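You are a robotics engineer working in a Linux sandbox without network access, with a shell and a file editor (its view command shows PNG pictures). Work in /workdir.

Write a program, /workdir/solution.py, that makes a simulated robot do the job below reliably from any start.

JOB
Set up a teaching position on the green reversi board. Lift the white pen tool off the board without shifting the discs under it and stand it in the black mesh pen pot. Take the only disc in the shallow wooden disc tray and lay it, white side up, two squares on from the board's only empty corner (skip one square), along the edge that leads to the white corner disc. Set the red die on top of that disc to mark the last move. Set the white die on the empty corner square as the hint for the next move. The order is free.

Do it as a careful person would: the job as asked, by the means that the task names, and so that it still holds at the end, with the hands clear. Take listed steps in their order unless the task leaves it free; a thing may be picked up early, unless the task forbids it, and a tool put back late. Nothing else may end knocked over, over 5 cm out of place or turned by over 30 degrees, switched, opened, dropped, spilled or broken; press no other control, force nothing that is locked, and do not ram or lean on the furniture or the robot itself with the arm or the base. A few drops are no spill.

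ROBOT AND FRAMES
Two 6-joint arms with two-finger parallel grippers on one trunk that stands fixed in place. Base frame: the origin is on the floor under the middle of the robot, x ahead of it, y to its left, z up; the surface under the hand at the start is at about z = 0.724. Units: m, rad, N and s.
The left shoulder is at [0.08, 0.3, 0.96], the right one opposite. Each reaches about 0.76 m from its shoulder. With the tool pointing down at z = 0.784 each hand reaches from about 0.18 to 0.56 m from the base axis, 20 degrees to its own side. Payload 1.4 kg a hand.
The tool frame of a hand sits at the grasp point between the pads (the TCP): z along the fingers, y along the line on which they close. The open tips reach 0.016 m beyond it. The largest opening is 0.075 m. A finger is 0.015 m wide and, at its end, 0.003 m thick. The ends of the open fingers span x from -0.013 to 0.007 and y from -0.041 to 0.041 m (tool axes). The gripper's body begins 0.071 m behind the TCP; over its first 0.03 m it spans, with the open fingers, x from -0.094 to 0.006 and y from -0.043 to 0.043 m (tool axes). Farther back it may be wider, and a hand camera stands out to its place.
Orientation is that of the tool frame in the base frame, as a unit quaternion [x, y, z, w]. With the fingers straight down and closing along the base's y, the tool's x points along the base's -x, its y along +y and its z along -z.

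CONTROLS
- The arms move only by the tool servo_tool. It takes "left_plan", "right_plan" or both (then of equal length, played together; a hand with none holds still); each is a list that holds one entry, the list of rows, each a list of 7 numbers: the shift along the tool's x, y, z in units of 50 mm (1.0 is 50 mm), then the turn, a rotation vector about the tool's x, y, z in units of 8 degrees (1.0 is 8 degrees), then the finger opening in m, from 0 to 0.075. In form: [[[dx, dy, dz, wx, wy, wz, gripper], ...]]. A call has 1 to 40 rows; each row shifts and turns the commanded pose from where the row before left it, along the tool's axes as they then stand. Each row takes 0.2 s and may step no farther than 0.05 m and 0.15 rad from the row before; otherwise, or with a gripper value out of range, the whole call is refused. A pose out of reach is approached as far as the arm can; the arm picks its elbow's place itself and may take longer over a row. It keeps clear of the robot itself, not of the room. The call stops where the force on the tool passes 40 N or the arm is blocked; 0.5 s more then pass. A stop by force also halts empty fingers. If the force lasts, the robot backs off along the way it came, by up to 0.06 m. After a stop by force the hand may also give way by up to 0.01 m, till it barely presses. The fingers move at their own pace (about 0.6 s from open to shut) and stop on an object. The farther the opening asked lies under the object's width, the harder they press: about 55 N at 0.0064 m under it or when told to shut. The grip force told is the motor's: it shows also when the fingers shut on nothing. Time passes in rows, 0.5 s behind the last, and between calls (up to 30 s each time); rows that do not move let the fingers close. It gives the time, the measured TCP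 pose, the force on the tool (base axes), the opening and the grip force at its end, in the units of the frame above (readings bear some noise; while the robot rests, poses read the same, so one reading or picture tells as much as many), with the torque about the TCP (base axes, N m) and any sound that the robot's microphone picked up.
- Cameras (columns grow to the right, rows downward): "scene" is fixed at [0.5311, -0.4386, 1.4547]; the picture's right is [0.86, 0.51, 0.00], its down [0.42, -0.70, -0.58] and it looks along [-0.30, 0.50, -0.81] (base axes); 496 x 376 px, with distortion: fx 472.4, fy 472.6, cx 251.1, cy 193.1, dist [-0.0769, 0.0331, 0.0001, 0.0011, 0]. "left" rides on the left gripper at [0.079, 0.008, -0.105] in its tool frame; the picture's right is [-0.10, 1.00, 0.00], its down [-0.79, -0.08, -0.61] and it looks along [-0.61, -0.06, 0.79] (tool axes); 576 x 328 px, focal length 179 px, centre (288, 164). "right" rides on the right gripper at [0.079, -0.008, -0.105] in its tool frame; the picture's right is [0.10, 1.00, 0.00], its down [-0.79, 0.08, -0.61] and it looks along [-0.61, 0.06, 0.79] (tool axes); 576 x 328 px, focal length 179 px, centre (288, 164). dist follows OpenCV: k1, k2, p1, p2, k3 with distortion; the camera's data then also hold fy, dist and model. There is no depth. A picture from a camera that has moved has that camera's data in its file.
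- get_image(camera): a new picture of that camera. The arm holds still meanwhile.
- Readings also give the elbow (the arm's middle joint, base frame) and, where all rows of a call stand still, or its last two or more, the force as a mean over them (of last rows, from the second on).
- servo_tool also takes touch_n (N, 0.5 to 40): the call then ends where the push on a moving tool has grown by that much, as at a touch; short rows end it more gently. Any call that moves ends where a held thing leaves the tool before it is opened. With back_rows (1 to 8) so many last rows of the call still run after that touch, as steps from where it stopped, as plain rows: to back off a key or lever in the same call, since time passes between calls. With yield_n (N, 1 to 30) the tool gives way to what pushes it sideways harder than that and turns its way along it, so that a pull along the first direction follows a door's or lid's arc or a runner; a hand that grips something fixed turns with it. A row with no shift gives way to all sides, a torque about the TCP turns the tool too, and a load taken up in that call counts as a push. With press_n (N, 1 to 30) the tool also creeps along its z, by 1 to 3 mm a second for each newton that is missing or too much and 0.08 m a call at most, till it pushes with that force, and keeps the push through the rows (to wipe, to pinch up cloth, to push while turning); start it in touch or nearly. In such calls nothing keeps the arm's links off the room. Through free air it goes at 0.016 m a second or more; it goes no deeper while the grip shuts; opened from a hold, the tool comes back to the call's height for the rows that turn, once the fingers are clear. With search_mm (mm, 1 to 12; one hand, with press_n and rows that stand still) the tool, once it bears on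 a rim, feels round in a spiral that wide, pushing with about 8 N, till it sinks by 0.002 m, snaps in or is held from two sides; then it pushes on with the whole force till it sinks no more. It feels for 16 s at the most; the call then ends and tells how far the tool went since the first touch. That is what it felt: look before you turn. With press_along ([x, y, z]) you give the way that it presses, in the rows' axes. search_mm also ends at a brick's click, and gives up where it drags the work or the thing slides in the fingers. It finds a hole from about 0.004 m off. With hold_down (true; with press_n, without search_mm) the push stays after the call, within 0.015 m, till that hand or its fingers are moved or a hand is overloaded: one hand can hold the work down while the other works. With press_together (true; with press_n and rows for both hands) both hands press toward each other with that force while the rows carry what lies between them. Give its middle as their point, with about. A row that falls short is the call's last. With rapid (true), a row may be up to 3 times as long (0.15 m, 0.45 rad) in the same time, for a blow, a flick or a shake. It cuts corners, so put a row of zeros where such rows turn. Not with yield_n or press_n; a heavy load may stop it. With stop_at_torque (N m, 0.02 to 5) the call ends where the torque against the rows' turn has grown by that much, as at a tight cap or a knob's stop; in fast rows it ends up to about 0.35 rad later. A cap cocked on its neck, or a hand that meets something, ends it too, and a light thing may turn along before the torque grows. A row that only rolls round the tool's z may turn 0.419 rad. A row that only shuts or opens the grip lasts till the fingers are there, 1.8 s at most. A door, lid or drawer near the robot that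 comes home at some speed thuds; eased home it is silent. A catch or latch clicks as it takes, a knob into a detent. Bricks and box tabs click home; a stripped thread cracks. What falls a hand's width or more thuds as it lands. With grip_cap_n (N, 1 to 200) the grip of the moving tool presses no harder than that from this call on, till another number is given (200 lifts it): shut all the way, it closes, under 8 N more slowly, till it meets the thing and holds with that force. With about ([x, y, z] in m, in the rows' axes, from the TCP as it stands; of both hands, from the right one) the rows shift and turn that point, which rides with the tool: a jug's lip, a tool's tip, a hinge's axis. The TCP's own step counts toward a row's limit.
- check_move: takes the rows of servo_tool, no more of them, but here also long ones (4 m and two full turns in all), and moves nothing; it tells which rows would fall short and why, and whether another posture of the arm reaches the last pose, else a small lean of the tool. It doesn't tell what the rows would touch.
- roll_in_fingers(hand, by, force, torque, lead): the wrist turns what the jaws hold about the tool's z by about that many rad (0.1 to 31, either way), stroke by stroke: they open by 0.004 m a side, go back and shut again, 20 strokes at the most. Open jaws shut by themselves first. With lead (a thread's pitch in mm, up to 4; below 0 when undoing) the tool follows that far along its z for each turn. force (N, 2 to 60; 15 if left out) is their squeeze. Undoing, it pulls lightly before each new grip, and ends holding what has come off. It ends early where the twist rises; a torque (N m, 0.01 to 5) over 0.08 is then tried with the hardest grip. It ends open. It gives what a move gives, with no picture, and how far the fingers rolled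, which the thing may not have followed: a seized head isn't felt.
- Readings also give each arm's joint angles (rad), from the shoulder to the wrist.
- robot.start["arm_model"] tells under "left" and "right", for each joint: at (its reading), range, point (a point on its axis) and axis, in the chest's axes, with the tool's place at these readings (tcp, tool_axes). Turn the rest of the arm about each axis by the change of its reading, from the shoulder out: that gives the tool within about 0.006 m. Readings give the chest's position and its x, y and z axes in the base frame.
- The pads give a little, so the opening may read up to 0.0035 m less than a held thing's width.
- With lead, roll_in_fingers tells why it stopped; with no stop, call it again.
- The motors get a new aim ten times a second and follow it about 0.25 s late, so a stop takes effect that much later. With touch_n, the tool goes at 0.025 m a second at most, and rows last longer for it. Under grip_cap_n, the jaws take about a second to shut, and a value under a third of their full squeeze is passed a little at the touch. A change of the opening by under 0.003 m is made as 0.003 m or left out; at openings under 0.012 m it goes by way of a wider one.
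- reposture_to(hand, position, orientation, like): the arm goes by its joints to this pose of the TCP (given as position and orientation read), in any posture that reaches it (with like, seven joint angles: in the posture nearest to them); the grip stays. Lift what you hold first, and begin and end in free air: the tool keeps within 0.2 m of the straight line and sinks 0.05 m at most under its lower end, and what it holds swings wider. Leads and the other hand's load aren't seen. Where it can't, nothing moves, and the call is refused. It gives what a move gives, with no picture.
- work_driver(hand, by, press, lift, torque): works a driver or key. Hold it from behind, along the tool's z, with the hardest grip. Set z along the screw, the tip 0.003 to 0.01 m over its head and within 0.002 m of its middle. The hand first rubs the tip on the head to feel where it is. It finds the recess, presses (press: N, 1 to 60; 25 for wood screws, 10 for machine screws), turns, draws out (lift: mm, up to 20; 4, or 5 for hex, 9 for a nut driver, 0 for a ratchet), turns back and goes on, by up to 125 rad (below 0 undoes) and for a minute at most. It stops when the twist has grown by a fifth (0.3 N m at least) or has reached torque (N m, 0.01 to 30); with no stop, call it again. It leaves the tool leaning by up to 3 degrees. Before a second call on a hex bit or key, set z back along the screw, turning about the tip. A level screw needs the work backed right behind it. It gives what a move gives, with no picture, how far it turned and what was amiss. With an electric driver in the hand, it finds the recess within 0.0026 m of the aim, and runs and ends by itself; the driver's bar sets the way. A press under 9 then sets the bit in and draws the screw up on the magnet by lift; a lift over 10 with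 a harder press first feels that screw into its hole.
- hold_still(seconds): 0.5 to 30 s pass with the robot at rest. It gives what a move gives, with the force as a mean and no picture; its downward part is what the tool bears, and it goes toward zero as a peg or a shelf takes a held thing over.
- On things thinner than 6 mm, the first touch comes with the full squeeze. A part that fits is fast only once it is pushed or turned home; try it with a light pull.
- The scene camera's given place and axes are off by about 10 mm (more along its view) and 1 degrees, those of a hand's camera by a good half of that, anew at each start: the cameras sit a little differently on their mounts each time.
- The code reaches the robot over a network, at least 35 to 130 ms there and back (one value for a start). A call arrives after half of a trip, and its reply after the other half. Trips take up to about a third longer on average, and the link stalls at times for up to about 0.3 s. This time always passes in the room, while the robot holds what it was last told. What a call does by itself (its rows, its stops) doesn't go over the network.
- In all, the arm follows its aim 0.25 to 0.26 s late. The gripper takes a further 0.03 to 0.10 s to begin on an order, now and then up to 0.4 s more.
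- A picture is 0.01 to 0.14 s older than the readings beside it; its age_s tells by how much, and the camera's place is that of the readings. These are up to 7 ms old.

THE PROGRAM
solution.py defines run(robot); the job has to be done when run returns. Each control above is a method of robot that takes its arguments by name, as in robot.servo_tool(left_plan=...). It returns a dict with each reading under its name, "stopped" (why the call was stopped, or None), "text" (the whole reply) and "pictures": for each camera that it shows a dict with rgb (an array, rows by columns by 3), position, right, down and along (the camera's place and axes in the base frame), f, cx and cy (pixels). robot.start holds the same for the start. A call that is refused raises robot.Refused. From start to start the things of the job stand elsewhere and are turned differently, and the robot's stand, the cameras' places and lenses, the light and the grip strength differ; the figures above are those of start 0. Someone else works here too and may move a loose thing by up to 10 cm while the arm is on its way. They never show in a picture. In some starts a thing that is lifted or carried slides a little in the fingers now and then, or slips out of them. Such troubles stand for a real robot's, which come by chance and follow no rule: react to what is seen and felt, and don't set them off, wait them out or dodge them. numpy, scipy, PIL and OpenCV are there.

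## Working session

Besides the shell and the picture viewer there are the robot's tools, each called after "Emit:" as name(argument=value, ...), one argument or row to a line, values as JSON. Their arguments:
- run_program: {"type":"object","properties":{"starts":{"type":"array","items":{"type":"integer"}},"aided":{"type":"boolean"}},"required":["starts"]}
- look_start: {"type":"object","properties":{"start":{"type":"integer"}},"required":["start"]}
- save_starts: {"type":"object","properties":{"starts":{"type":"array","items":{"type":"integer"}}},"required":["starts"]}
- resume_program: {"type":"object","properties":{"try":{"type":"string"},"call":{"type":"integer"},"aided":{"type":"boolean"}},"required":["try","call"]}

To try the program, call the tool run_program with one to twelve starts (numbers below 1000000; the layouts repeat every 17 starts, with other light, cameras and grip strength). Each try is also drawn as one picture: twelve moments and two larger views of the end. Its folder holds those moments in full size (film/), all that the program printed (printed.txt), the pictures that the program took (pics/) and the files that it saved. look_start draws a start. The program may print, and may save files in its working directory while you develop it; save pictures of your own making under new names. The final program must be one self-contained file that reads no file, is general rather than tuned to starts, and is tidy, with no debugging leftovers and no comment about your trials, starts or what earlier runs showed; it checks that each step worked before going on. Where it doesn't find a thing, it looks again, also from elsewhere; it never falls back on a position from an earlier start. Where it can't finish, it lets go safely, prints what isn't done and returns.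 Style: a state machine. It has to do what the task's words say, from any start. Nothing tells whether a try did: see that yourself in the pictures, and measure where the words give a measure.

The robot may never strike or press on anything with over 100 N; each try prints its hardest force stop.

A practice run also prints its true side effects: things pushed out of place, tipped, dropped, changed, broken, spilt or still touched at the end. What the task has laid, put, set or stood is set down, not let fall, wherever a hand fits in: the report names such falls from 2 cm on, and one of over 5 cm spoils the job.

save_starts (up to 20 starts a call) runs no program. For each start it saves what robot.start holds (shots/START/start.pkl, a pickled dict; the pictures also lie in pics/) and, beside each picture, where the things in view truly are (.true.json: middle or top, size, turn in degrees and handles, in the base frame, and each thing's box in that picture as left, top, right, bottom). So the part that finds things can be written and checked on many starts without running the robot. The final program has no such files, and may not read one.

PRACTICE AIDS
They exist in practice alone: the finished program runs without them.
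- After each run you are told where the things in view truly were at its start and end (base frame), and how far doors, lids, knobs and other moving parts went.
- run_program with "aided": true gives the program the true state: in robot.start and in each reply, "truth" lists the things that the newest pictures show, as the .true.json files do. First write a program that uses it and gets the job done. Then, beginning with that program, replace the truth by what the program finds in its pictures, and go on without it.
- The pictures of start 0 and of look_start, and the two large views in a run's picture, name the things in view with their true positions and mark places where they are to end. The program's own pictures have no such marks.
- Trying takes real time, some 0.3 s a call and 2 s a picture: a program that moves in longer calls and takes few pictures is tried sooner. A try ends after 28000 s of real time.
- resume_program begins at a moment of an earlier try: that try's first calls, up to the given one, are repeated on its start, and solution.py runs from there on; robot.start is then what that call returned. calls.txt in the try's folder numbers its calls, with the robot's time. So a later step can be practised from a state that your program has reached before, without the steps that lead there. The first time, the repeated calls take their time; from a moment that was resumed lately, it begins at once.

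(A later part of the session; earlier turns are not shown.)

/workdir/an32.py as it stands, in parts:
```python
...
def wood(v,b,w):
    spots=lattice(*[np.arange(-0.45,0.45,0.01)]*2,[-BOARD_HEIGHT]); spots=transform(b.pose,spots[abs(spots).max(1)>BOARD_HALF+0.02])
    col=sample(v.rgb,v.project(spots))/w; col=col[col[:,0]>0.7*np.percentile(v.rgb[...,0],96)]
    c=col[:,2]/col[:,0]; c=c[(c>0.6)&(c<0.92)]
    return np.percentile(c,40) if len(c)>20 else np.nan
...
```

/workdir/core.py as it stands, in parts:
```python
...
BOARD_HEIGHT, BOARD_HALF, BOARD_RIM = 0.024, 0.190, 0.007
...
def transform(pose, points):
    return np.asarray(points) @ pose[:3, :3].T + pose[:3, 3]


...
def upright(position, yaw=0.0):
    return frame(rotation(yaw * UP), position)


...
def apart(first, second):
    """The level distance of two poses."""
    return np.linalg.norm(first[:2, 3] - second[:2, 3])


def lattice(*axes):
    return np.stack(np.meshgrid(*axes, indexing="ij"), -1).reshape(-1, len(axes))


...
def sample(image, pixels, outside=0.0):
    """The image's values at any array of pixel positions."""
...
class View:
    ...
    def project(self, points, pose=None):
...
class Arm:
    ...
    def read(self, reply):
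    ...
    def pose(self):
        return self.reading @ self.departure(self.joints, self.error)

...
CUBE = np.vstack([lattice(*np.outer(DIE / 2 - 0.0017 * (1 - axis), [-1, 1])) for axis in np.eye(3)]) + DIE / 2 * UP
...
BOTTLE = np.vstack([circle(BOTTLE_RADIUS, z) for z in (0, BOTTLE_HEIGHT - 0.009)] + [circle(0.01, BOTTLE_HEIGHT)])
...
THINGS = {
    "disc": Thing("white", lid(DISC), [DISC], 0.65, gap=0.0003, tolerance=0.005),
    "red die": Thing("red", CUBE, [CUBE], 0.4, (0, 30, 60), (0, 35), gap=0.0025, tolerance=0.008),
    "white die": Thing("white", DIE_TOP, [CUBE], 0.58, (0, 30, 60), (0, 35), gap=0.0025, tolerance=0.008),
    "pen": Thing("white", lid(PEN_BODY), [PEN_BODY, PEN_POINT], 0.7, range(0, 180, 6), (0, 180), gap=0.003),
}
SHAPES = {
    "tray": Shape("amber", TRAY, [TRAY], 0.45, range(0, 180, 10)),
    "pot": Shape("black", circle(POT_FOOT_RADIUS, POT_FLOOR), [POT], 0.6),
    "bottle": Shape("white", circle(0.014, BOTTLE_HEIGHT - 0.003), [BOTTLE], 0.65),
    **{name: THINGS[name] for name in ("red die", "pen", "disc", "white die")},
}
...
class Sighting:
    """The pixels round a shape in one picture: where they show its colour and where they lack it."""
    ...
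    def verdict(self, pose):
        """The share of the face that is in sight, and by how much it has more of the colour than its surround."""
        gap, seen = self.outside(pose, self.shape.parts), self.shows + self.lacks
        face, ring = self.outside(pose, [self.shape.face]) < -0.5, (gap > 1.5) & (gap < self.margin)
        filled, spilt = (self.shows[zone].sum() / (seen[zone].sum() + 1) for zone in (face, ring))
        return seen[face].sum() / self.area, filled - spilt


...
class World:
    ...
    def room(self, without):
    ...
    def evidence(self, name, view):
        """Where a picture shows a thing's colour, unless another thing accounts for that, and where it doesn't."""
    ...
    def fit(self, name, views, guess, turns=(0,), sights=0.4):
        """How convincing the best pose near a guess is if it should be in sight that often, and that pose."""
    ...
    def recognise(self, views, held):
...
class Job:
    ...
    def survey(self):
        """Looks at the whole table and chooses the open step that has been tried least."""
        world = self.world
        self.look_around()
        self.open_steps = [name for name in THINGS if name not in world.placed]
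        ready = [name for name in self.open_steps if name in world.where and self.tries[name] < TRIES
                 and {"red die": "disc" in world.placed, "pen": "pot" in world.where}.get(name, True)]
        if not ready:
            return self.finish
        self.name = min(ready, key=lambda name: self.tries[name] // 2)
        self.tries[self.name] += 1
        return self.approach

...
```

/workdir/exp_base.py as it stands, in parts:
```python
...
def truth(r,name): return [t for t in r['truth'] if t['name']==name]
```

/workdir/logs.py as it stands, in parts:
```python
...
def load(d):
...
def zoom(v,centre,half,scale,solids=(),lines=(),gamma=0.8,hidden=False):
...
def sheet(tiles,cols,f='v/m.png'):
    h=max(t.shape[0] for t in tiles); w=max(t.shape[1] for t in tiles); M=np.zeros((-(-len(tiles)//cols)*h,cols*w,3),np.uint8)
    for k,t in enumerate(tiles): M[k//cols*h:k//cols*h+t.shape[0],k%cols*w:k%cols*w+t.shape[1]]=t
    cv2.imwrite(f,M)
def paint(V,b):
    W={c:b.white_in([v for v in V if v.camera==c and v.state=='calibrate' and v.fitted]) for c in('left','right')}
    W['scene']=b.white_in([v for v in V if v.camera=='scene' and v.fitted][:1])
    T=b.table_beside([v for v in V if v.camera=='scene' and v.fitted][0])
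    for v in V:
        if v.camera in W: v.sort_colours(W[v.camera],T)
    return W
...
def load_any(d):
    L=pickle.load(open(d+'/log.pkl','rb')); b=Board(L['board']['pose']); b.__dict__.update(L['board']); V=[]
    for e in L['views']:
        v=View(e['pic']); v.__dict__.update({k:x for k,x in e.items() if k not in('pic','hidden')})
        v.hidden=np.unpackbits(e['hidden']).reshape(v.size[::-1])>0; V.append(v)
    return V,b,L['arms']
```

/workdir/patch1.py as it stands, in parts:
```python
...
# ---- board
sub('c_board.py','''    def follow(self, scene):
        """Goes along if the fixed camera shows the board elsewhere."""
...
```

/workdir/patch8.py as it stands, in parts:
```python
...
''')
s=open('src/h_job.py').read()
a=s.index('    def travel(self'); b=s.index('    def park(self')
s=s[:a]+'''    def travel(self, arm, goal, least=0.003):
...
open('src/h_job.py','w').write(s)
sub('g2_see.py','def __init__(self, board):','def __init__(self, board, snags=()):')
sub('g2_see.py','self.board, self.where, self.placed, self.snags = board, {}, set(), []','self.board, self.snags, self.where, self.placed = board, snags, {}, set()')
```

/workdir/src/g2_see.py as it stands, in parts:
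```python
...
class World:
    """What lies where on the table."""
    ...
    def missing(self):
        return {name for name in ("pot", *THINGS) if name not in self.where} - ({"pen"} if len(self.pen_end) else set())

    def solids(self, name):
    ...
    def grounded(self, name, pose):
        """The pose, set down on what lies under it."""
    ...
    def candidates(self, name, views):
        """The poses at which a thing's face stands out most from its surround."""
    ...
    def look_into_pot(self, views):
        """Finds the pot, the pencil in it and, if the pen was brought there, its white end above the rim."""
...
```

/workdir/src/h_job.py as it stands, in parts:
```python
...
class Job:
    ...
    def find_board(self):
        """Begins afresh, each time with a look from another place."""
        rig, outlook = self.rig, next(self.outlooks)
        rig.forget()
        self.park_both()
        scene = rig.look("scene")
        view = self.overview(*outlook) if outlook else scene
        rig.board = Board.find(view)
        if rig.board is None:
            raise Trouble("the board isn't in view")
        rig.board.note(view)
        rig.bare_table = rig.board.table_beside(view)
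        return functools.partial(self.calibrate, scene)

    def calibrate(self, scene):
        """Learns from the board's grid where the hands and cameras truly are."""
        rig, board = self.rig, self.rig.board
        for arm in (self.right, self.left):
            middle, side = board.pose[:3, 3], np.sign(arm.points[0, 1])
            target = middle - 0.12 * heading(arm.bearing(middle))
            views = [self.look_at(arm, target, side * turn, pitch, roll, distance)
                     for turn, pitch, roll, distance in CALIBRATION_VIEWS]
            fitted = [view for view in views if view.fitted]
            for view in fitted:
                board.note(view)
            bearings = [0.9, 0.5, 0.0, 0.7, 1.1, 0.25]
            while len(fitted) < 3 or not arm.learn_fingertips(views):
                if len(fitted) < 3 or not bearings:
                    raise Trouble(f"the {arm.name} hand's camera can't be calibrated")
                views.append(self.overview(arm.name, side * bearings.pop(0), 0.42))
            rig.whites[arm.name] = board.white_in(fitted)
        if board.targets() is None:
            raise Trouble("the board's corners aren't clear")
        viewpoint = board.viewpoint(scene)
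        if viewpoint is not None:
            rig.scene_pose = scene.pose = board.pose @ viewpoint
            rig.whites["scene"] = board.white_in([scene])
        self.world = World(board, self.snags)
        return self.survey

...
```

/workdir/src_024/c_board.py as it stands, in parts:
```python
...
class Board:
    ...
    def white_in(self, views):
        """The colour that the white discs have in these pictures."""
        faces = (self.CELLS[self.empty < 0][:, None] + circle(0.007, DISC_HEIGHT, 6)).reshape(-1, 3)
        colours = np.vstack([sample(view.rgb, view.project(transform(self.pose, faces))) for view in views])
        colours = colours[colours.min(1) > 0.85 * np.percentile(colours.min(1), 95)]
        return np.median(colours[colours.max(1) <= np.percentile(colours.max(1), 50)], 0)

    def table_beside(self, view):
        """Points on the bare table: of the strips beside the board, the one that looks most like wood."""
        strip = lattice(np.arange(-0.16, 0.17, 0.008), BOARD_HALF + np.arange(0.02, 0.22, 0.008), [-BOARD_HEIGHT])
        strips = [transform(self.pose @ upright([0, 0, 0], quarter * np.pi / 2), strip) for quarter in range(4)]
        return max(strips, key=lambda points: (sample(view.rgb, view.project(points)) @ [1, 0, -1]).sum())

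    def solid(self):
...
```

View /workdir/v/m.png

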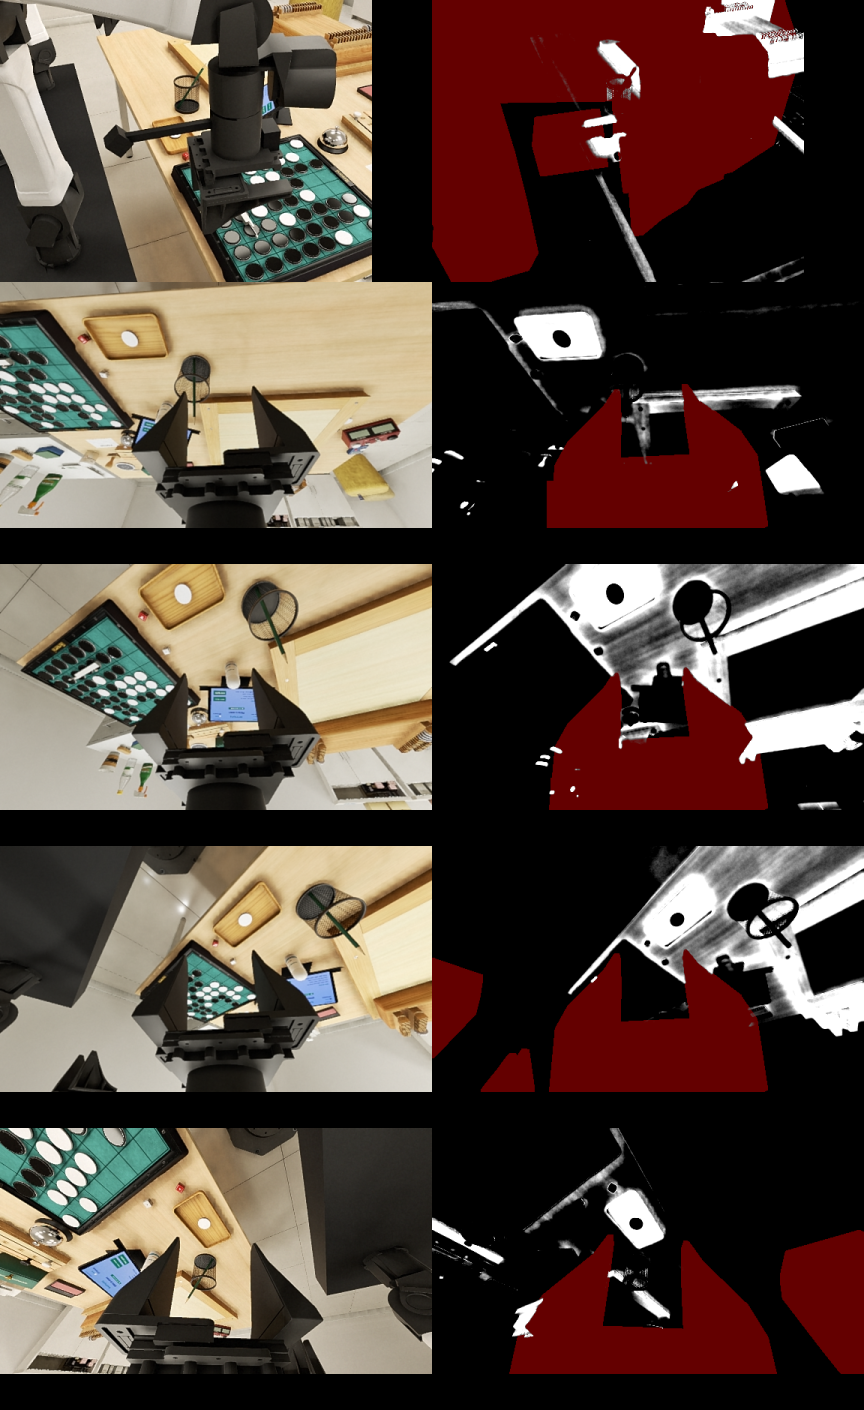

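```bash
cd /workdir; cat > an66.py <<'EOF'
from logs import *
from multiprocessing import Pool
def strips(b):
    strip = lattice(np.arange(-0.16, 0.17, 0.008), BOARD_HALF + np.arange(0.02, 0.22, 0.008), [-BOARD_HEIGHT])
    S=[transform(b.pose @ upright([0, 0, 0], q * np.pi / 2), strip) for q in range(4)]
    c=b.pose[:3,3]; key=lambda s:np.round(np.arctan2(*(s.mean(0)-c)[1::-1])/(np.pi/2))%4
    return sorted(S,key=key)   # far, left, near, right
def one(d):
    try: V,b,A=load_any(d)
    except Exception as e: return d+' -'
    sc=[v for v in V if v.camera=='scene']; fit=[v for v in sc if v.fitted]
    if not fit: return d+' noscene'
    sc[0].pose=fit[0].pose; S=strips(b)
    old=[(sample(sc[0].rgb, sc[0].project(p)) @ [1, 0, -1]).mean() for p in S]
    C=[v for v in V if v.state=='calibrate' and v.fitted and v.camera!='scene']
    new=[]
    for p in S:
        seen=np.array([sample(np.float32(~v.hidden),v.project(p)) for v in C]); warm=np.array([sample(v.rgb,v.project(p))@[1,0,-1] for v in C])
        new.append(((seen*warm).sum(0)/np.maximum(seen.sum(0),1)).mean())
    return '%s old %s %d new %s %d'%(d[5:],np.array(old),np.argmax(old),np.array(new),np.argmax(new))
D=sorted(glob.glob('runs/02[3-6]_start*'))
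for r in Pool(4).map(one,D): print(r)
EOF
python3 an66.py; nproc
```

```text
023_start136 old [ 0.  51.6 11.5  1.9] 1 new [29.9 51.8 16.7 16.3] 1
023_start137 old [ 0.  46.7 12.6  3. ] 1 new [39.6 67.1 26.7 22.2] 1
023_start138 old [ 0.  64.2 27.   6.6] 1 new [35.7 62.3 26.1 23.8] 1
023_start139 old [22.3 61.3 19.   0. ] 1 new [38.  64.8 28.1 24.4] 1
023_start140 old [ 2.9 52.2 22.2  6.9] 1 new [30.1 57.5 14.3 10.2] 1
023_start141 old [ 0.  66.8 25.5  6. ] 1 new [29.8 58.3 23.7 16.2] 1
023_start142 old [ 0.  46.6 15.2  3. ] 1 new [12.7 32.1  9.8 -3.6] 1
023_start143 old [ 1.7 58.8 35.5 10.4] 1 new [40.1 71.5 33.9 33.2] 1
023_start144 old [20.  52.2 30.2 24.6] 1 new [22.7 48.   8.8 12. ] 1
023_start145 old [ 0.  82.8 33.1  2.3] 1 new [44.8 74.3 27.6 28.6] 1
023_start146 old [26.4 50.4 18.3 16.7] 1 new [21.8 46.2 10.7  6.7] 1
023_start147 old [21.  62.  36.3 32. ] 1 new [42.1 65.  28.8 28.3] 1
024_start1001 old [ 3.7 56.7 13.4 11.7] 1 new [30.5 54.6 20.2 17.4] 1
024_start1002 old [ 0.  51.7 20.9  3.3] 1 new [34.2 59.4 22.8 18.1] 1
024_start1003 old [ 5.6 25.5  2.7  1.4] 1 new [28.3 50.4 13.6 11.5] 1
024_start1004 old [21.8 63.4 39.7 34.4] 1 new [45.6 77.2 36.8 30.9] 1
024_start1005 old [ 0.  52.1 14.1 17.2] 1 new [37.1 64.2 19.2 19.9] 1
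024_start1006 old [19.5 72.2 22.5  0. ] 1 new [35.4 73.2 40.2 32.2] 1
024_start1007 old [48.4 62.7 28.8 25. ] 1 new [26.3 57.3 21.3 14.3] 1
024_start1008 old [ 0.  67.9 22.6  4.5] 1 new [40.9 68.9 31.3 23.2] 1
024_start1009 old [ 0.  30.4  1.   0.1] 1 new [21.4 45.3 10.5  7.4] 1
024_start1010 old [ 0.  38.   5.6  7.2] 1 new [22.2 46.5 11.7  4.5] 1
024_start1011 old [ 0.  46.3 17.6  1.4] 1 new [23.2 44.  11.9 10.8] 1
024_start1012 old [ 1.  44.5 12.3  0. ] 1 new [35.2 56.7 22.  21.2] 1
025_start1018 old [17.2 36.1  9.5  8.5] 1 new [30.1 55.7 13.6 11.1] 1
025_start1019 old [ 0.  49.9 20.7  0.9] 1 new [27.5 59.6 25.8 16.1] 1
025_start1020 old [ 9.5 61.  12.9  6.2] 1 new [43.2 68.9 26.  24. ] 1
025_start1021 old [26.5 46.  15.8 15.1] 1 new [30.8 56.1 22.6 16.5] 1
025_start1022 old [ 0.  48.  16.7  2.4] 1 new [36.2 66.  27.9 24.2] 1
025_start1023 old [ 4.9 64.7 18.6  4. ] 1 new [36.  60.1 24.  18.7] 1
025_start1024 old [ 1.  60.9 29.1  6.2] 1 new [33.6 58.4 20.4 15.6] 1
025_start1025 old [ 0.  50.1 21.7  0.9] 1 new [29.2 59.1 28.3 20.1] 1
026_start1026 old [ 8.1 37.   7.8  5.1] 1 new [24.4 50.1 11.9  9.6] 1
026_start1027 old [21.3 20.5 31.7  1.4] 2 new [39.3 65.4 27.7 25.4] 1
026_start1028 old [ 0.  56.5 15.6  2. ] 1 new [29.1 56.9 18.7 15.2] 1
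026_start1029 old [ 0.  46.6 11.3  4.3] 1 new [24.5 52.3 12.1  8.9] 1
026_start1030 old [24.9 60.7 26.3 23. ] 1 new [29.8 55.9 14.6 11.6] 1
026_start1031 old [ 0.  60.7 21.   6.1] 1 new [40.4 69.8 22.2 22.6] 1
026_start1032 old [ 2.8 51.2 27.1 10.7] 1 new [30.9 60.3 26.7 21.9] 1
026_start1033 old [ 2.1 26.4  0.7 -0.7] 1 new [27.2 51.6 15.9 10.3] 1
026_start1034 old [14.2 44.6 22.3 15.7] 1 new [30.6 56.1 25.8 18.7] 1
026_start1039 old [ 0.  59.2 18.4  1.8] 1 new [38.9 63.9 23.3 24.2] 1
2
```

```bash
cd /workdir; cat > patch9.py <<'EOF'
def sub(f,a,b):
    s=open('src/'+f).read(); assert s.count(a)==1,(f,a,s.count(a)); open('src/'+f,'w').write(s.replace(a,b))
sub('c_board.py','''    def table_beside(self, view):
        """Points on the bare table: of the strips beside the board, the one that looks most like wood."""
''','''    def table_beside(self, views):
        """Points on the bare table: of the strips beside the board, the one that looks most like wood."""
        def warmth(points):
            seen = [sample(np.float32(~view.hidden), view.project(points)) for view in views]
            warm = [sample(view.rgb, view.project(points)) @ [1, 0, -1] for view in views]
            return np.mean(np.sum(np.multiply(seen, warm), 0) / np.maximum(np.sum(seen, 0), 1))

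''')
sub('c_board.py','''        return max(strips, key=lambda points: (sample(view.rgb, view.project(points)) @ [1, 0, -1]).sum())
''','''        return max(strips, key=warmth)
''')
sub('h_job.py','''        rig.bare_table = rig.board.table_beside(view)
''','')
sub('h_job.py','''        rig, board = self.rig, self.rig.board
        for arm in (self.right, self.left):
''','''        rig, board, pictures = self.rig, self.rig.board, {}
        for arm in (self.right, self.left):
''')
sub('h_job.py','''            rig.whites[arm.name] = board.white_in(fitted)
''','''            pictures[arm.name] = fitted
''')
sub('h_job.py','''        viewpoint = board.viewpoint(scene)
        if viewpoint is not None:
            rig.scene_pose = scene.pose = board.pose @ viewpoint
            rig.whites["scene"] = board.white_in([scene])
''','''        rig.bare_table = board.table_beside(pictures["left"] + pictures["right"])
        viewpoint = board.viewpoint(scene)
        if viewpoint is not None:
            rig.scene_pose = scene.pose = board.pose @ viewpoint
            pictures["scene"] = [scene]
        rig.whites = {camera: board.white_in(views) for camera, views in pictures.items()}
''')
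sub('g2_see.py','''        return {name for name in ("pot", *THINGS) if name not in self.where} - ({"pen"} if len(self.pen_end) else set())
''','''        return {"tray", "pot", *THINGS} - self.where.keys() - ({"pen"} if len(self.pen_end) else set())
''')
s=open('logs.py').read()
s=s.replace("T=b.table_beside([v for v in V if v.camera=='scene' and v.fitted][0])","T=b.table_beside([v for v in V if v.state=='calibrate' and v.fitted and v.camera!='scene'])")
open('logs.py','w').write(s)
EOF
python3 patch9.py; ./build.sh dev; cat > an67.py <<'EOF'
from logs import *
from multiprocessing import Pool
cv2.setNumThreads(1)
def one(d):
    V,b,A=load(d); paint(V,b); w=World(b); S=[]
    for v in V:
        if v.state=='survey': S.append(v)
        elif S: break
    S=S[:5]; out=d[5:]; w.look_into_pot(S); w.where.pop('pot'); 
    for n in ['pot']+[n for n in SHAPES if n!='pot']:
        R=sorted([w.fit(n,S,w.grounded(n,g),SHAPES[n].twins,1.4) for g in w.candidates(n,S)],key=lambda r:-r[0])
        others=[r[0] for r in R[1:] if apart(r[1],R[0][1])>0.03]+[0]
        T=S[-1].truth.get({'bottle':'gel'}.get(n,n)); w.where[n]=R[0][1]
        out+=' %s %.2f/%.2f%s'%(n[:4],R[0][0],others[0],'' if T is None or apart(T,R[0][1])<0.012 else '!!')
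    return out
D=sorted(glob.glob('runs/02[3-6]_start*'))
for r in Pool(2).map(one,D): print(r)
EOF
time python3 an67.py
```

```text
023_start136 pot 0.89/0.43 tray 0.83/0.42 bott 0.93/0.06 red  0.76/0.00 pen 0.87/0.20!! disc 0.96/0.17 whit 0.96/0.31
023_start137 pot 0.79/0.46 tray 0.84/0.31 bott 0.96/0.13 red  0.87/0.13 pen 0.92/0.59 disc 0.99/0.29 whit 0.95/0.29
023_start138 pot 0.87/0.49 tray 0.76/0.56 bott 0.92/0.32 red  0.82/0.00 pen 0.93/0.86 disc 0.98/0.56 whit 0.97/0.31
023_start139 pot 0.77/0.49 tray 0.78/0.42 bott 0.90/0.20 red  0.88/0.00 pen 0.93/0.20!! disc 0.98/0.27 whit 0.94/0.06
023_start140 pot 0.81/0.24 tray 0.84/0.24 bott 0.95/0.39 red  0.87/0.12 pen 0.95/0.61 disc 0.98/0.25 whit 0.96/0.35
023_start141 pot 0.76/0.38 tray 0.71/0.37 bott 0.92/0.21 red  0.85/0.00 pen 0.92/0.29!! disc 0.99/0.32 whit 0.96/0.20
023_start142 pot 0.88/0.34 tray 0.84/0.49 bott 0.95/0.37 red  0.84/0.00 pen 0.93/0.51 disc 0.99/0.73 whit 0.95/0.33
023_start143 pot 0.82/0.40 tray 0.63/0.58 bott 0.94/0.54 red  0.86/0.00 pen 0.93/0.20 disc 0.98/0.11 whit 0.96/0.18
023_start144 pot 0.83/0.37 tray 0.79/0.46 bott 0.89/0.14 red  0.72/0.00 pen 0.91/0.18 disc 0.96/0.13 whit 0.93/0.14
023_start145 pot 0.87/0.33 tray 0.78/0.55 bott 0.93/0.33 red  0.82/0.06 pen 0.91/0.29 disc 0.99/0.20 whit 0.97/0.27
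023_start146 pot 0.86/0.40 tray 0.87/0.35 bott 0.98/0.48 red  0.85/0.03 pen 0.92/0.52 disc 0.97/0.13 whit 0.95/0.30
023_start147 pot 0.86/0.35 tray 0.76/0.52 bott 0.94/0.00 red  0.87/0.10 pen 0.92/0.37 disc 0.99/0.11 whit 0.95/0.47
024_start1001 pot 0.82/0.42 tray 0.81/0.33 bott 0.93/0.20 red  0.80/0.11 pen 0.91/0.24 disc 0.96/0.30 whit 0.95/0.07
024_start1002 pot 0.91/0.40 tray 0.77/0.57 bott 0.98/0.22 red  0.76/0.00 pen 0.93/0.26 disc 0.98/0.19 whit 0.95/0.19
024_start1003 pot 0.87/0.31 tray 0.86/0.39 bott 0.93/0.10 red  0.78/0.00 pen 0.87/0.59 disc 0.96/0.15 whit 0.96/0.37
024_start1004 pot 0.83/0.44 tray 0.70/0.35 bott 0.94/0.34 red  0.83/0.16 pen 0.92/0.04!! disc 0.99/0.11 whit 0.95/0.05
024_start1005 pot 0.80/0.56 tray 0.86/0.33 bott 0.91/0.53 red  0.80/0.05 pen 0.93/0.65 disc 0.99/0.50 whit 0.96/0.32
024_start1006 pot 0.89/0.44 tray 0.60/0.46 bott 0.93/0.43 red  0.82/0.00 pen 0.96/0.43 disc 0.98/0.31 whit 0.94/0.30
024_start1007 pot 0.86/0.46 tray 0.78/0.34 bott 0.96/0.31 red  0.83/0.00 pen 0.95/0.38 disc 0.99/0.12 whit 0.95/0.24
024_start1008 pot 0.84/0.35 tray 0.80/0.29 bott 0.95/0.04 red  0.88/0.08 pen 0.93/0.27!! disc 0.99/0.44 whit 0.96/0.14
024_start1009 pot 0.86/0.45 tray 0.88/0.55 bott 0.87/0.68 red  0.83/0.07 pen 0.90/0.25 disc 0.96/0.57 whit 0.96/0.38
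024_start1010 pot 0.81/0.49 tray 0.86/0.21 bott 0.91/0.46 red  0.91/0.00 pen 0.91/0.46 disc 0.97/0.12 whit 0.95/0.22
024_start1011 pot 0.83/0.37 tray 0.82/0.44 bott 0.93/0.59 red  0.85/0.17 pen 0.89/0.36 disc 0.98/0.30 whit 0.95/0.13
024_start1012 pot 0.86/0.42 tray 0.84/0.45 bott 0.84/0.60 red  0.77/0.00 pen 0.89/0.73 disc 0.97/0.67 whit 0.97/0.33
025_start1018 pot 0.74/0.35 tray 0.84/0.23 bott 0.94/0.00 red  0.81/0.00 pen 0.94/0.66 disc 0.97/0.14 whit 0.96/0.21
025_start1019 pot 0.84/0.43 tray 0.79/0.34 bott 0.94/0.17 red  0.83/0.00 pen 0.88/0.19 disc 0.99/0.12 whit 0.95/0.02
025_start1020 pot 0.88/0.40 tray 0.87/0.35 bott 0.96/0.23 red  0.78/0.11 pen 0.92/0.17 disc 0.97/0.17 whit 0.96/0.25
025_start1021 pot 0.77/0.37 tray 0.83/0.31 bott 0.88/0.11 red  0.82/0.10 pen 0.93/0.59 disc 0.98/0.14 whit 0.93/0.18
025_start1022 pot 0.84/0.52 tray 0.80/0.42 bott 0.91/0.58 red  0.83/0.16 pen 0.94/0.69 disc 0.98/0.54 whit 0.97/0.37
025_start1023 pot 0.80/0.57 tray 0.81/0.39 bott 0.92/0.44 red  0.93/0.00 pen 0.95/0.31 disc 0.98/0.46 whit 0.95/0.25
025_start1024 pot 0.81/0.48 tray 0.81/0.41 bott 0.95/0.32 red  0.80/0.00 pen 0.95/0.52 disc 0.99/0.34 whit 0.95/0.30
025_start1025 pot 0.80/0.43 tray 0.69/0.43 bott 0.95/0.07 red  0.84/0.06 pen 0.95/0.31 disc 0.96/0.12 whit 0.94/0.04
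026_start1026 pot 0.83/0.44 tray 0.86/0.38 bott 0.94/0.23 red  0.84/0.00 pen 0.90/0.78 disc 0.98/0.50 whit 0.96/0.26
026_start1027 pot 0.88/0.44 tray 0.73/0.46 bott 0.98/0.22 red  0.84/0.00 pen 0.77/0.23 disc 0.89/0.09 whit 0.95/0.03
026_start1028 pot 0.84/0.44 tray 0.82/0.48 bott 0.87/0.21 red  0.77/0.00 pen 0.89/0.29 disc 0.98/0.32 whit 0.95/0.10
026_start1029 pot 0.86/0.38 tray 0.84/0.33 bott 0.97/0.66 red  0.79/0.00 pen 0.91/0.86 disc 0.97/0.70 whit 0.97/0.31
026_start1030 pot 0.84/0.42 tray 0.87/0.27 bott 0.97/-0.01 red  0.88/0.10 pen 0.94/0.49 disc 0.99/0.32 whit 0.95/0.26
026_start1031 pot 0.85/0.51 tray 0.86/0.33 bott 0.96/0.18 red  0.86/0.00 pen 0.96/0.64 disc 0.99/0.45 whit 0.97/0.20
026_start1032 pot 0.88/0.45 tray 0.73/0.43 bott 0.93/-0.00 red  0.91/0.10 pen 0.94/0.23!! disc 0.99/0.22 whit 0.95/0.03
026_start1033 pot 0.89/0.46 tray 0.82/0.34 bott 0.95/0.20 red  0.83/0.10 pen 0.92/0.57 disc 0.97/0.27 whit 0.96/0.19
026_start1034 pot 0.88/0.48 tray 0.78/0.68 bott 0.95/0.00 red  0.80/0.00 pen 0.93/0.39 disc 0.98/0.12 whit 0.96/0.17
026_start1039 pot 0.83/0.47 tray 0.79/0.43 bott 0.94/0.31 red  0.80/0.12 pen 0.89/0.35 disc 0.97/0.45 whit 0.96/0.36
real	1m58.871s
user	3m23.396s
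sys	0m2.186s
```

```bash
cd /workdir; cat > an68.py <<'EOF'
from logs import *
t=[]
for d,n in (('023_start138','pen'),('026_start1029','pen'),('026_start1026','pen'),('023_start143','tray'),('026_start1034','tray'),('024_start1006','tray')):
    V,b,A=load('runs/'+d); paint(V,b); w=World(b); S=[]
    for v in V:
        if v.state=='survey': S.append(v)
        elif S: break
    S=S[:5]; w.recognise(S,None); true=w.where.pop(n)
    for m in ('disc','white die'): w.where.pop(m)
    R=sorted([w.fit(n,S,w.grounded(n,g),SHAPES[n].twins,1.4) for g in w.candidates(n,S)],key=lambda r:-r[0])
    for q,p in R[:2]:
        si=[Sighting(v,SHAPES[n],p,w.evidence(n,v),w.room(n)) for v in S]
        print(d,n,'%.2f'%q,p[:3,3]*1e3,[(np.array(s.verdict(p))*100).round().tolist() if len(s.pixels) else None for s in si])
    for v in S: t.append(zoom(v,R[1][1][:3,3],60,2,[(transform(R[1][1],SHAPES[n].points),(0,0,255))]))
sheet(t,5)
EOF
python3 an68.py
```

```text
023_start138 pen 0.93 [ 353.3 -198.3  746.2] [[74.0, 93.0], [0.0, 0.0], [80.0, 92.0], [0.0, 0.0], [0.0, 0.0]]
023_start138 pen 0.86 [ 752.9 -206.5  715.9] [None, [50.0, 63.0], [0.0, -25.0], [38.0, 63.0], [45.0, 60.0]]
026_start1029 pen 0.91 [ 356.8 -206.6  748.2] [[75.0, 96.0], [0.0, 0.0], [77.0, 86.0], [0.0, 0.0], [0.0, 0.0]]
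026_start1029 pen 0.86 [ 757.6 -208.2  717.9] [None, [51.0, 63.0], [11.0, 40.0], [36.0, 60.0], [38.0, 61.0]]
026_start1026 pen 0.90 [ 362.2 -189.4  742.8] [[70.0, 91.0], [6.0, 92.0], [79.0, 90.0], [0.0, 0.0], [0.0, 0.0]]
026_start1026 pen 0.78 [ 763.3 -207.4  712.5] [[0.0, 0.0], [55.0, 60.0], [0.0, 0.0], [34.0, 49.0], [42.0, 58.0]]
023_start143 tray 0.63 [391.  103.8 726.7] [[96.0, 66.0], [97.0, 57.0], [82.0, 59.0], [96.0, 66.0], [96.0, 67.0]]
023_start143 tray 0.58 [614.8 500.9 726.7] [None, [50.0, 41.0], [82.0, 60.0], [5.0, 23.0], [92.0, 63.0]]
026_start1034 tray 0.78 [394.2 144.1 735.5] [[95.0, 76.0], [97.0, 70.0], [74.0, 79.0], [97.0, 79.0], [95.0, 85.0]]
026_start1034 tray 0.68 [622.4 548.2 735.5] [None, [72.0, 61.0], [54.0, 59.0], [0.0, 0.0], [90.0, 60.0]]
024_start1006 tray 0.60 [444.  146.7 719.8] [[93.0, 81.0], [96.0, 48.0], [97.0, 38.0], [95.0, 57.0], [88.0, 79.0]]
024_start1006 tray 0.46 [666.8 602.3 719.8] [[93.0, 45.0], [80.0, 50.0], [45.0, 41.0], None, [89.0, 45.0]]
```

View /workdir/v/m.png

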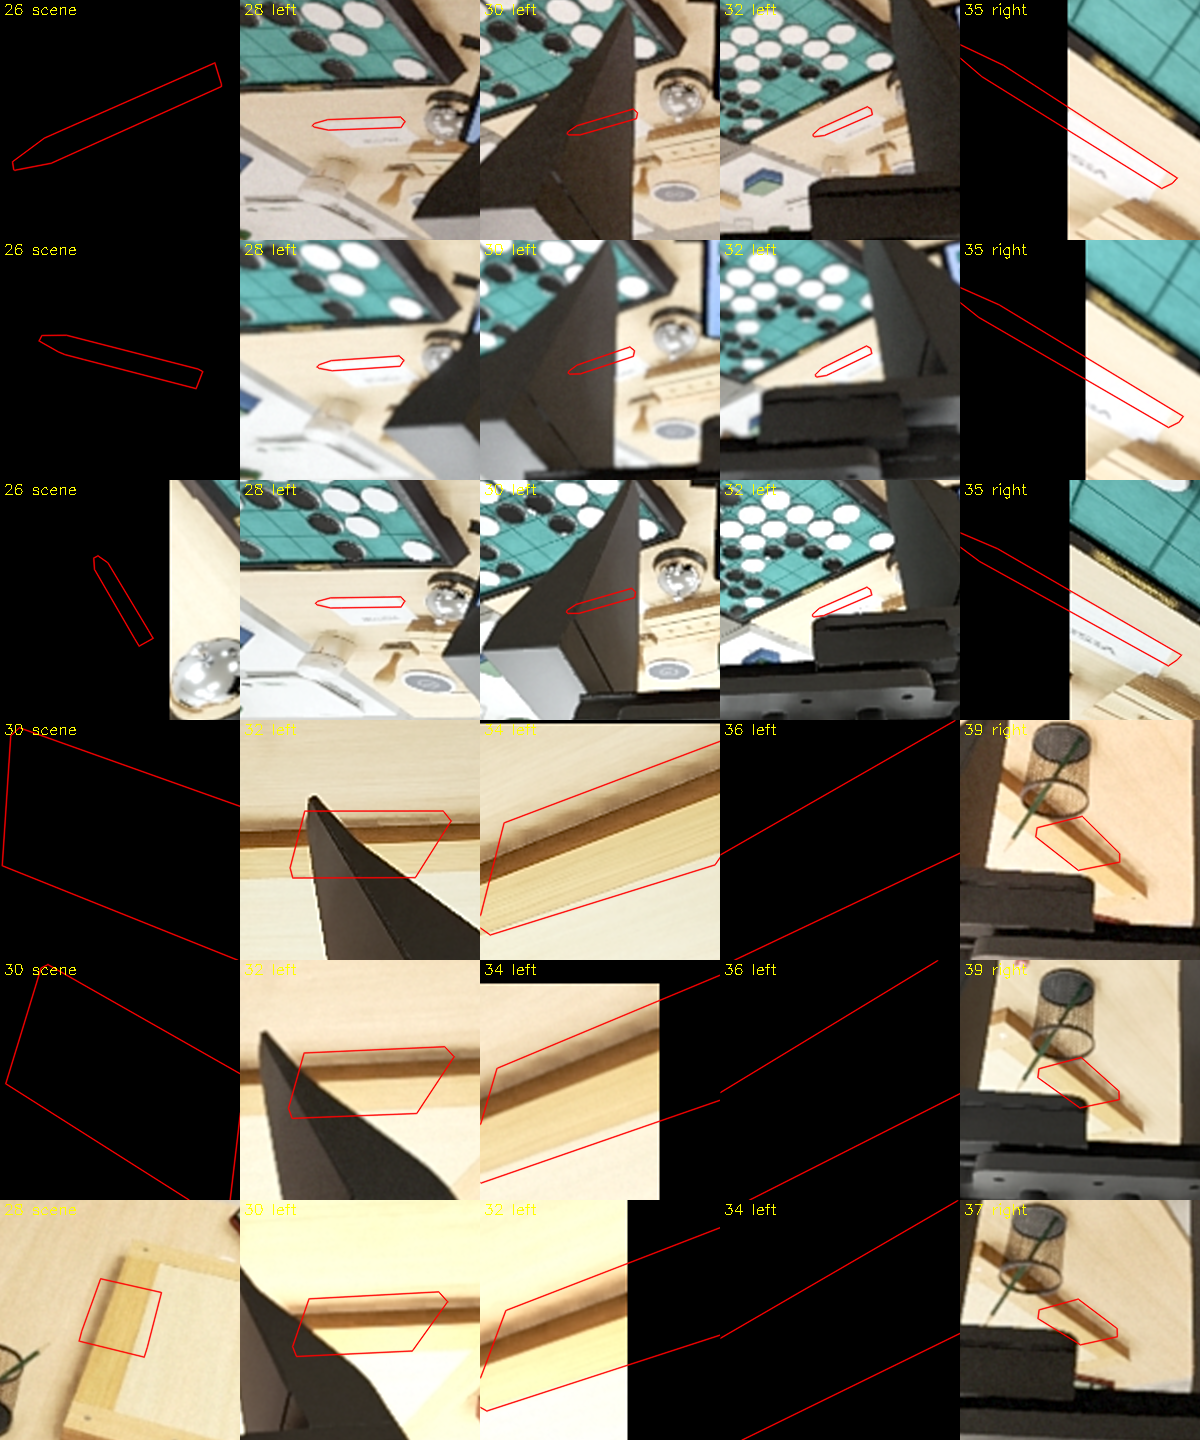

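```bash
cd /workdir; awk '/^stash white/{p=1} p' runs/026_start1039/trace.txt | cut -c1-200 | grep "white die q\|== approach white\|recognise\|look left fit.*true in\|Trouble" | sed 's/tray.*bottle/bottle/' | head -60; cat > an69.py <<'EOF'
from logs import *
V,b,A=load('runs/026_start1039'); paint(V,b)
S=[v for v in V if v.state=='approach' and v.name=='white die']
t=[]
for v in S[2:6]:
    I=v.rgb[...,::-1].astype(np.uint8).copy(); a=np.uint8(255*v.colours['white']); M=np.dstack([a,a,np.maximum(a,100*v.hidden)]).astype(np.uint8)
    for J in (I,M):
        for n,P,c in (('white die',CUBE,(0,0,255)),('gel',BOTTLE,(255,0,0))):
            cv2.polylines(J,[cv2.convexHull(np.int32(v.project(transform(v.truth[n],P))*8))],True,c,1,cv2.LINE_AA,3)
    cv2.putText(I,str(v.call),(3,14),0,0.5,(0,255,255),1); t+=[I,M]
sheet(t,2)
EOF
python3 an69.py
```

```text
== approach white die cpu 23 call 144
   [147] look left fit False true in tool [22.1  3.3 44.8] tilt 0
   [147] fit white die q 0.97 moved [ 1.7 -0.4 -0.4]
   [149] look left fit False true in tool [15.  -1.6 31.5] tilt 0
   [149] fit white die q 0.93 moved [ 0.9  0.3 -3.8]
   [157] look left fit False true in tool [ 4.7  0.5 11.2] tilt 0 held [ 1.   0.  12.9]
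   [159] look left fit False true in tool [ 3.9 -0.5 10.6] tilt 0 held [ 1.   0.  12.9]
Trouble: the board isn't where it was.
   [167] recognise 4 bottle [575.6 161.4 731.6] red die e[0.8 0.1 0.3] pen e[-3.3  0.5  0.3] disc e[0.3 0.2 0. ] white die ? end 0.00 off [0.7, 3.1]
   [170] look left fit False true in tool [ 3.7 -0.3 11. ] tilt 1 held [ 1.   0.  12.9]
   [172] look left fit False true in tool [ 4.7 -0.5 10.5] tilt 0 held [ 1.   0.  12.9]
   [185] recognise 4 bottle [579.4 162.3 731.6] red die e[ 0.9 -1.1  0.3] pen e[-3.1  0.4  0.3] disc e[ 0.4 -0.1  0. ] white die e[ 0.4 -0.4  0. ] end 0.00 off [0.6
== approach white die cpu 31 call 185
   [188] look left fit False true in tool [23.8 -5.4 47.4] tilt 0
   [188] fit white die q 0.77 moved [ 1.  -0.4  8. ]
   [190] look left fit False true in tool [14.3 -6.  33.3] tilt 0
   [190] fit white die q 0.12 moved [ 0.9  0.7 -5.1]
Trouble: the white die isn't where it was.
   [199] recognise 4 bottle [579.8 162.4 731.6] red die e[ 0.8 -1.   0.3] pen e[-3.6  0.4  0.3] disc e[ 0.6 -0.3  0. ] white die e[ 0.3 -0.4 -0. ] end 0.00 off [
   [227] look left fit True true in tool [12.6  0.3 54.5] tilt 89 held [17.6  0.  54.8]
   [246] recognise 4 bottle [579.5 162.1 731.6] red die e[ 1.  -1.1  0.3] pen ? disc e[ 0.7 -0.2  0. ] white die e[ 0.4 -0.1  0. ] end 0.81 off [0.4, 3.9, 302
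== approach white die cpu 39 call 246
   [249] look left fit False true in tool [22.5 -3.8 47.7] tilt 0
   [249] fit white die q 0.66 moved [ 0.9 -0.1  3.1]
   [251] look left fit False true in tool [13.9 -4.8 34.7] tilt 0
   [251] fit white die q 0.07 moved [0.3 0.1 2.4]
Trouble: the white die isn't where it was.
   [260] recognise 4 bottle [579.5 162.3 731.6] red die e[ 0.9 -1.   0.3] pen ? disc e[ 0.4 -0.1  0. ] white die e[ 0.4 -0.1  0. ] end 0.79 off [0.6, 3.9, 302.9]
== approach white die cpu 42 call 260
   [263] look left fit False true in tool [23.  -4.5 48.7] tilt 0
   [263] fit white die q 0.83 moved [ 0.4 -0.1  7.2]
   [265] look left fit False true in tool [11.6 -6.9 34. ] tilt 0
   [265] fit white die q 0.00 moved [ 0.8 -0.4 -9.9]
Trouble: the white die isn't where it was.
   [274] recognise 4 bottle [579.2 162.2 731.6] red die e[ 0.8 -0.9  0.3] pen ? disc e[ 0.5 -0.2  0. ] white die e[ 0.4 -0.3 -0. ] end 0.79 off [0.6, 3.7, 302.7]
== approach white die cpu 45 call 274
   [277] look left fit False true in tool [21.5 -3.9 47.2] tilt 0
   [277] fit white die q 0.61 moved [ 1.1  0.1 -6.9]
   [279] look left fit False true in tool [17.6 -5.5 35.4] tilt 0
   [279] fit white die q 0.28 moved [-0.5  0.1  6.3]
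Trouble: the white die isn't where it was.
   [288] recognise 4 bottle [579.8 162.2 731.6] red die e[ 0.8 -1.   0.3] pen ? disc e[ 0.5 -0.2  0. ] white die e[ 0.3 -0.3  0. ] end 0.79 off [0.5, 3.8, 302.6]
== approach white die cpu 49 call 288
   [291] look left fit False true in tool [22.4 -5.  47.9] tilt 0
   [291] fit white die q 0.75 moved [ 0.9 -0.1  4.2]
   [293] look left fit False true in tool [11.1 -6.  34.5] tilt 0
   [293] fit white die q 0.03 moved [0.9 0.8 1.2]
Trouble: the white die isn't where it was.
   [302] recognise 4 bottle [579.6 162.1 731.6] red die e[ 0.9 -0.9  0.3] pen ? disc e[ 0.6 -0.2  0. ] white die e[ 0.2 -0.4  0. ] end 0.79 off [0.5, 3.8, 302.5]
== approach white die cpu 52 call 302
   [305] look left fit False true in tool [25.  -5.  48.5] tilt 0
   [305] fit white die q 0.89 moved [0.5 0.1 5.1]
   [307] look left fit False true in tool [11.  -7.5 34.1] tilt 0
   [307] fit white die q 0.00 moved [ 1.8 -0.3 -5.5]
Trouble: the white die isn't where it was.
   [316] recognise 4 bottle [579.5 162.3 731.6] red die e[ 0.8 -0.9  0.3] pen ? disc e[ 0.5 -0.1  0. ] white die e[0.3 0.1 0. ] end 0.80 off [0.5, 3.7, 302.9]
```

View /workdir/v/m.png

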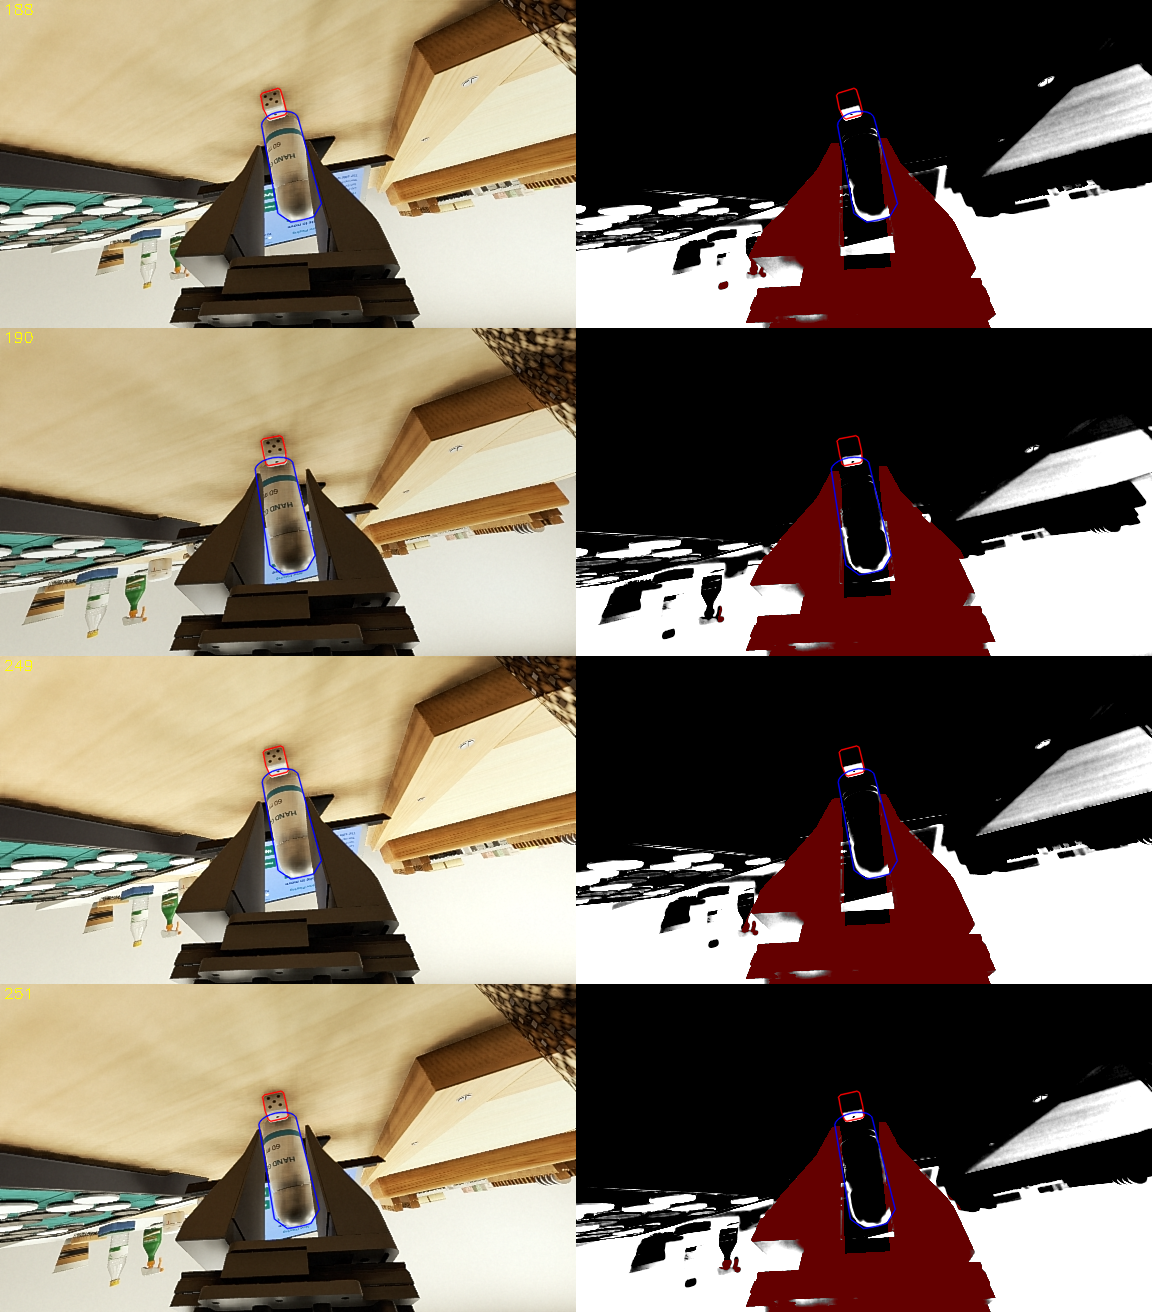

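```bash
cd /workdir; awk '/== approach pen/{p=1} /== insert/{p=0} p' runs/026_start1033/trace.txt | cut -c1-200 | head -30; cat > an70.py <<'EOF'
from logs import *
import re
V,b,A=load_any('runs/026_start1033')
S=[v for v in V if v.name=='pen' and v.state=='approach']
v0=S[-1]; c=v0.truth['pen'][:3,3]
sc=[v for v in V if v.camera=='scene']
t=[zoom(v,c,45,4) for v in S]+[zoom([v for v in sc if v.call<v0.call][-1],c,45,4),zoom([v for v in sc if v.call>v0.call][0],c,45,4)]
sheet(t,4)
EOF
python3 an70.py; grep -h "largest shift" runs/02[3-6]*/printed.txt | sed 's/.*shift//' | sort | uniq -c;  grep -l "largest shift [2-9]" runs/0*/printed.txt
```

```text
== approach pen cpu 66 call 234
   [235] t490 left 11 rows to [260.6 385.3 989.7] err [-3.1  1.2 -1.1] F [-2.3 -1.  -1.7] open 28.4
   [236] t495 right 17 rows to [ 464.3 -298.5  819.8] err [-0.7  0.  -1.3] F [-3.9 -1.1  0.2] open 46.4
   [238] look right fit True true in tool [-10.4  -3.7  53.8] tilt 0
   [238] fit pen q 0.95 moved [-0.6 -0.6 -0.1]
   [239] t499 right 2 rows to [ 466.  -294.6  805.9] err [1.3 0.4 1. ] F [-0.5 -0.7  1.7] open 27.2
   [240] look right fit True true in tool [-9.4 -1.4 39.9] tilt 0
   [240] fit pen q 0.95 moved [0.1 0.1 0.1]
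== pick pen cpu 66 call 240
   [241] t500 right 2 rows to [ 463.2 -294.7  791.6] err [-1.4  1.4 -0.4] F [ 0.  -0.5  1.8] open 27.2
   [242] t502 right 1 rows to [ 461.5 -294.9  782.4] err [-2.8 -0.5 -2.3] F [-3.8 -0.6  1.3] open 27.2
   [243] t503 right 1 rows to [ 466.3 -293.8  782.1] err [1.8 0.9 1.2] F [-3.9 -0.4  1.5] open 27.2
   [244] t504 right 1 rows to [ 466.4 -293.8  781.1] err [1.5 1.2 0.2] F [-2.4  1.   0.6] open 27.2
   [245] t505 right 1 rows to [ 463.  -296.2  779.1] err [-1.6 -0.6 -1.7] F [0.5 0.1 0.4] open 27.2
   [248] t511 right 6 rows to [ 464.9 -297.8  819.6] err [ 0.6 -0.9 -0.7] F [ 0.8 -0.5 -1.5] open 12.0
== hand_over pen cpu 66 call 248
   [249] t518 right 25 rows to [341.   46.7 858.2] err [-0.2 -2.2 -2.7] F [-0.8 -2.2  1.8] open 12.0
   [250] t519 right 1 rows to [340.   50.2 862.2] err [0.1 0.2 0.8] F [-1.4 -1.7  2. ] open 12.0
   [252] t524 left 11 rows to [357.7 108.5 978.9] err [ 0.1  0.3 -3.3] F [-4.   1.4 -1.3] open 42.4
   [253] t526 left 3 rows to [354.9  97.1 961.5] err [ 1.7 -0.8  2.8] F [0.9 1.1 1.9] open 42.4
   [254] t527 left 3 rows to [350.3  92.  938.5] err [-0.7  0.4 -1.3] F [-0.5  1.4  1. ] open 42.4
   [255] t528 left 1 rows to [350.1  88.  931.3] err [ 0.4 -0.3  0.9] F [0.3 0.8 1.7] open 42.4
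   [256] t530 left 1 rows to [349.1  87.5 924.1] err [ 0.1  0.9 -1.2] F [1.6 0.5 2.5] open 42.4
   [260] t537 right 5 rows to [318.1   1.6 882.4] err [0.8 2.2 4.2] F [ 1.4  3.5 -2.8] open 42.0
     18  0.0 mm
     10  1.0 mm
      1  1.4 mm
      1  3.0 mm
runs/026_start1033/printed.txt
```

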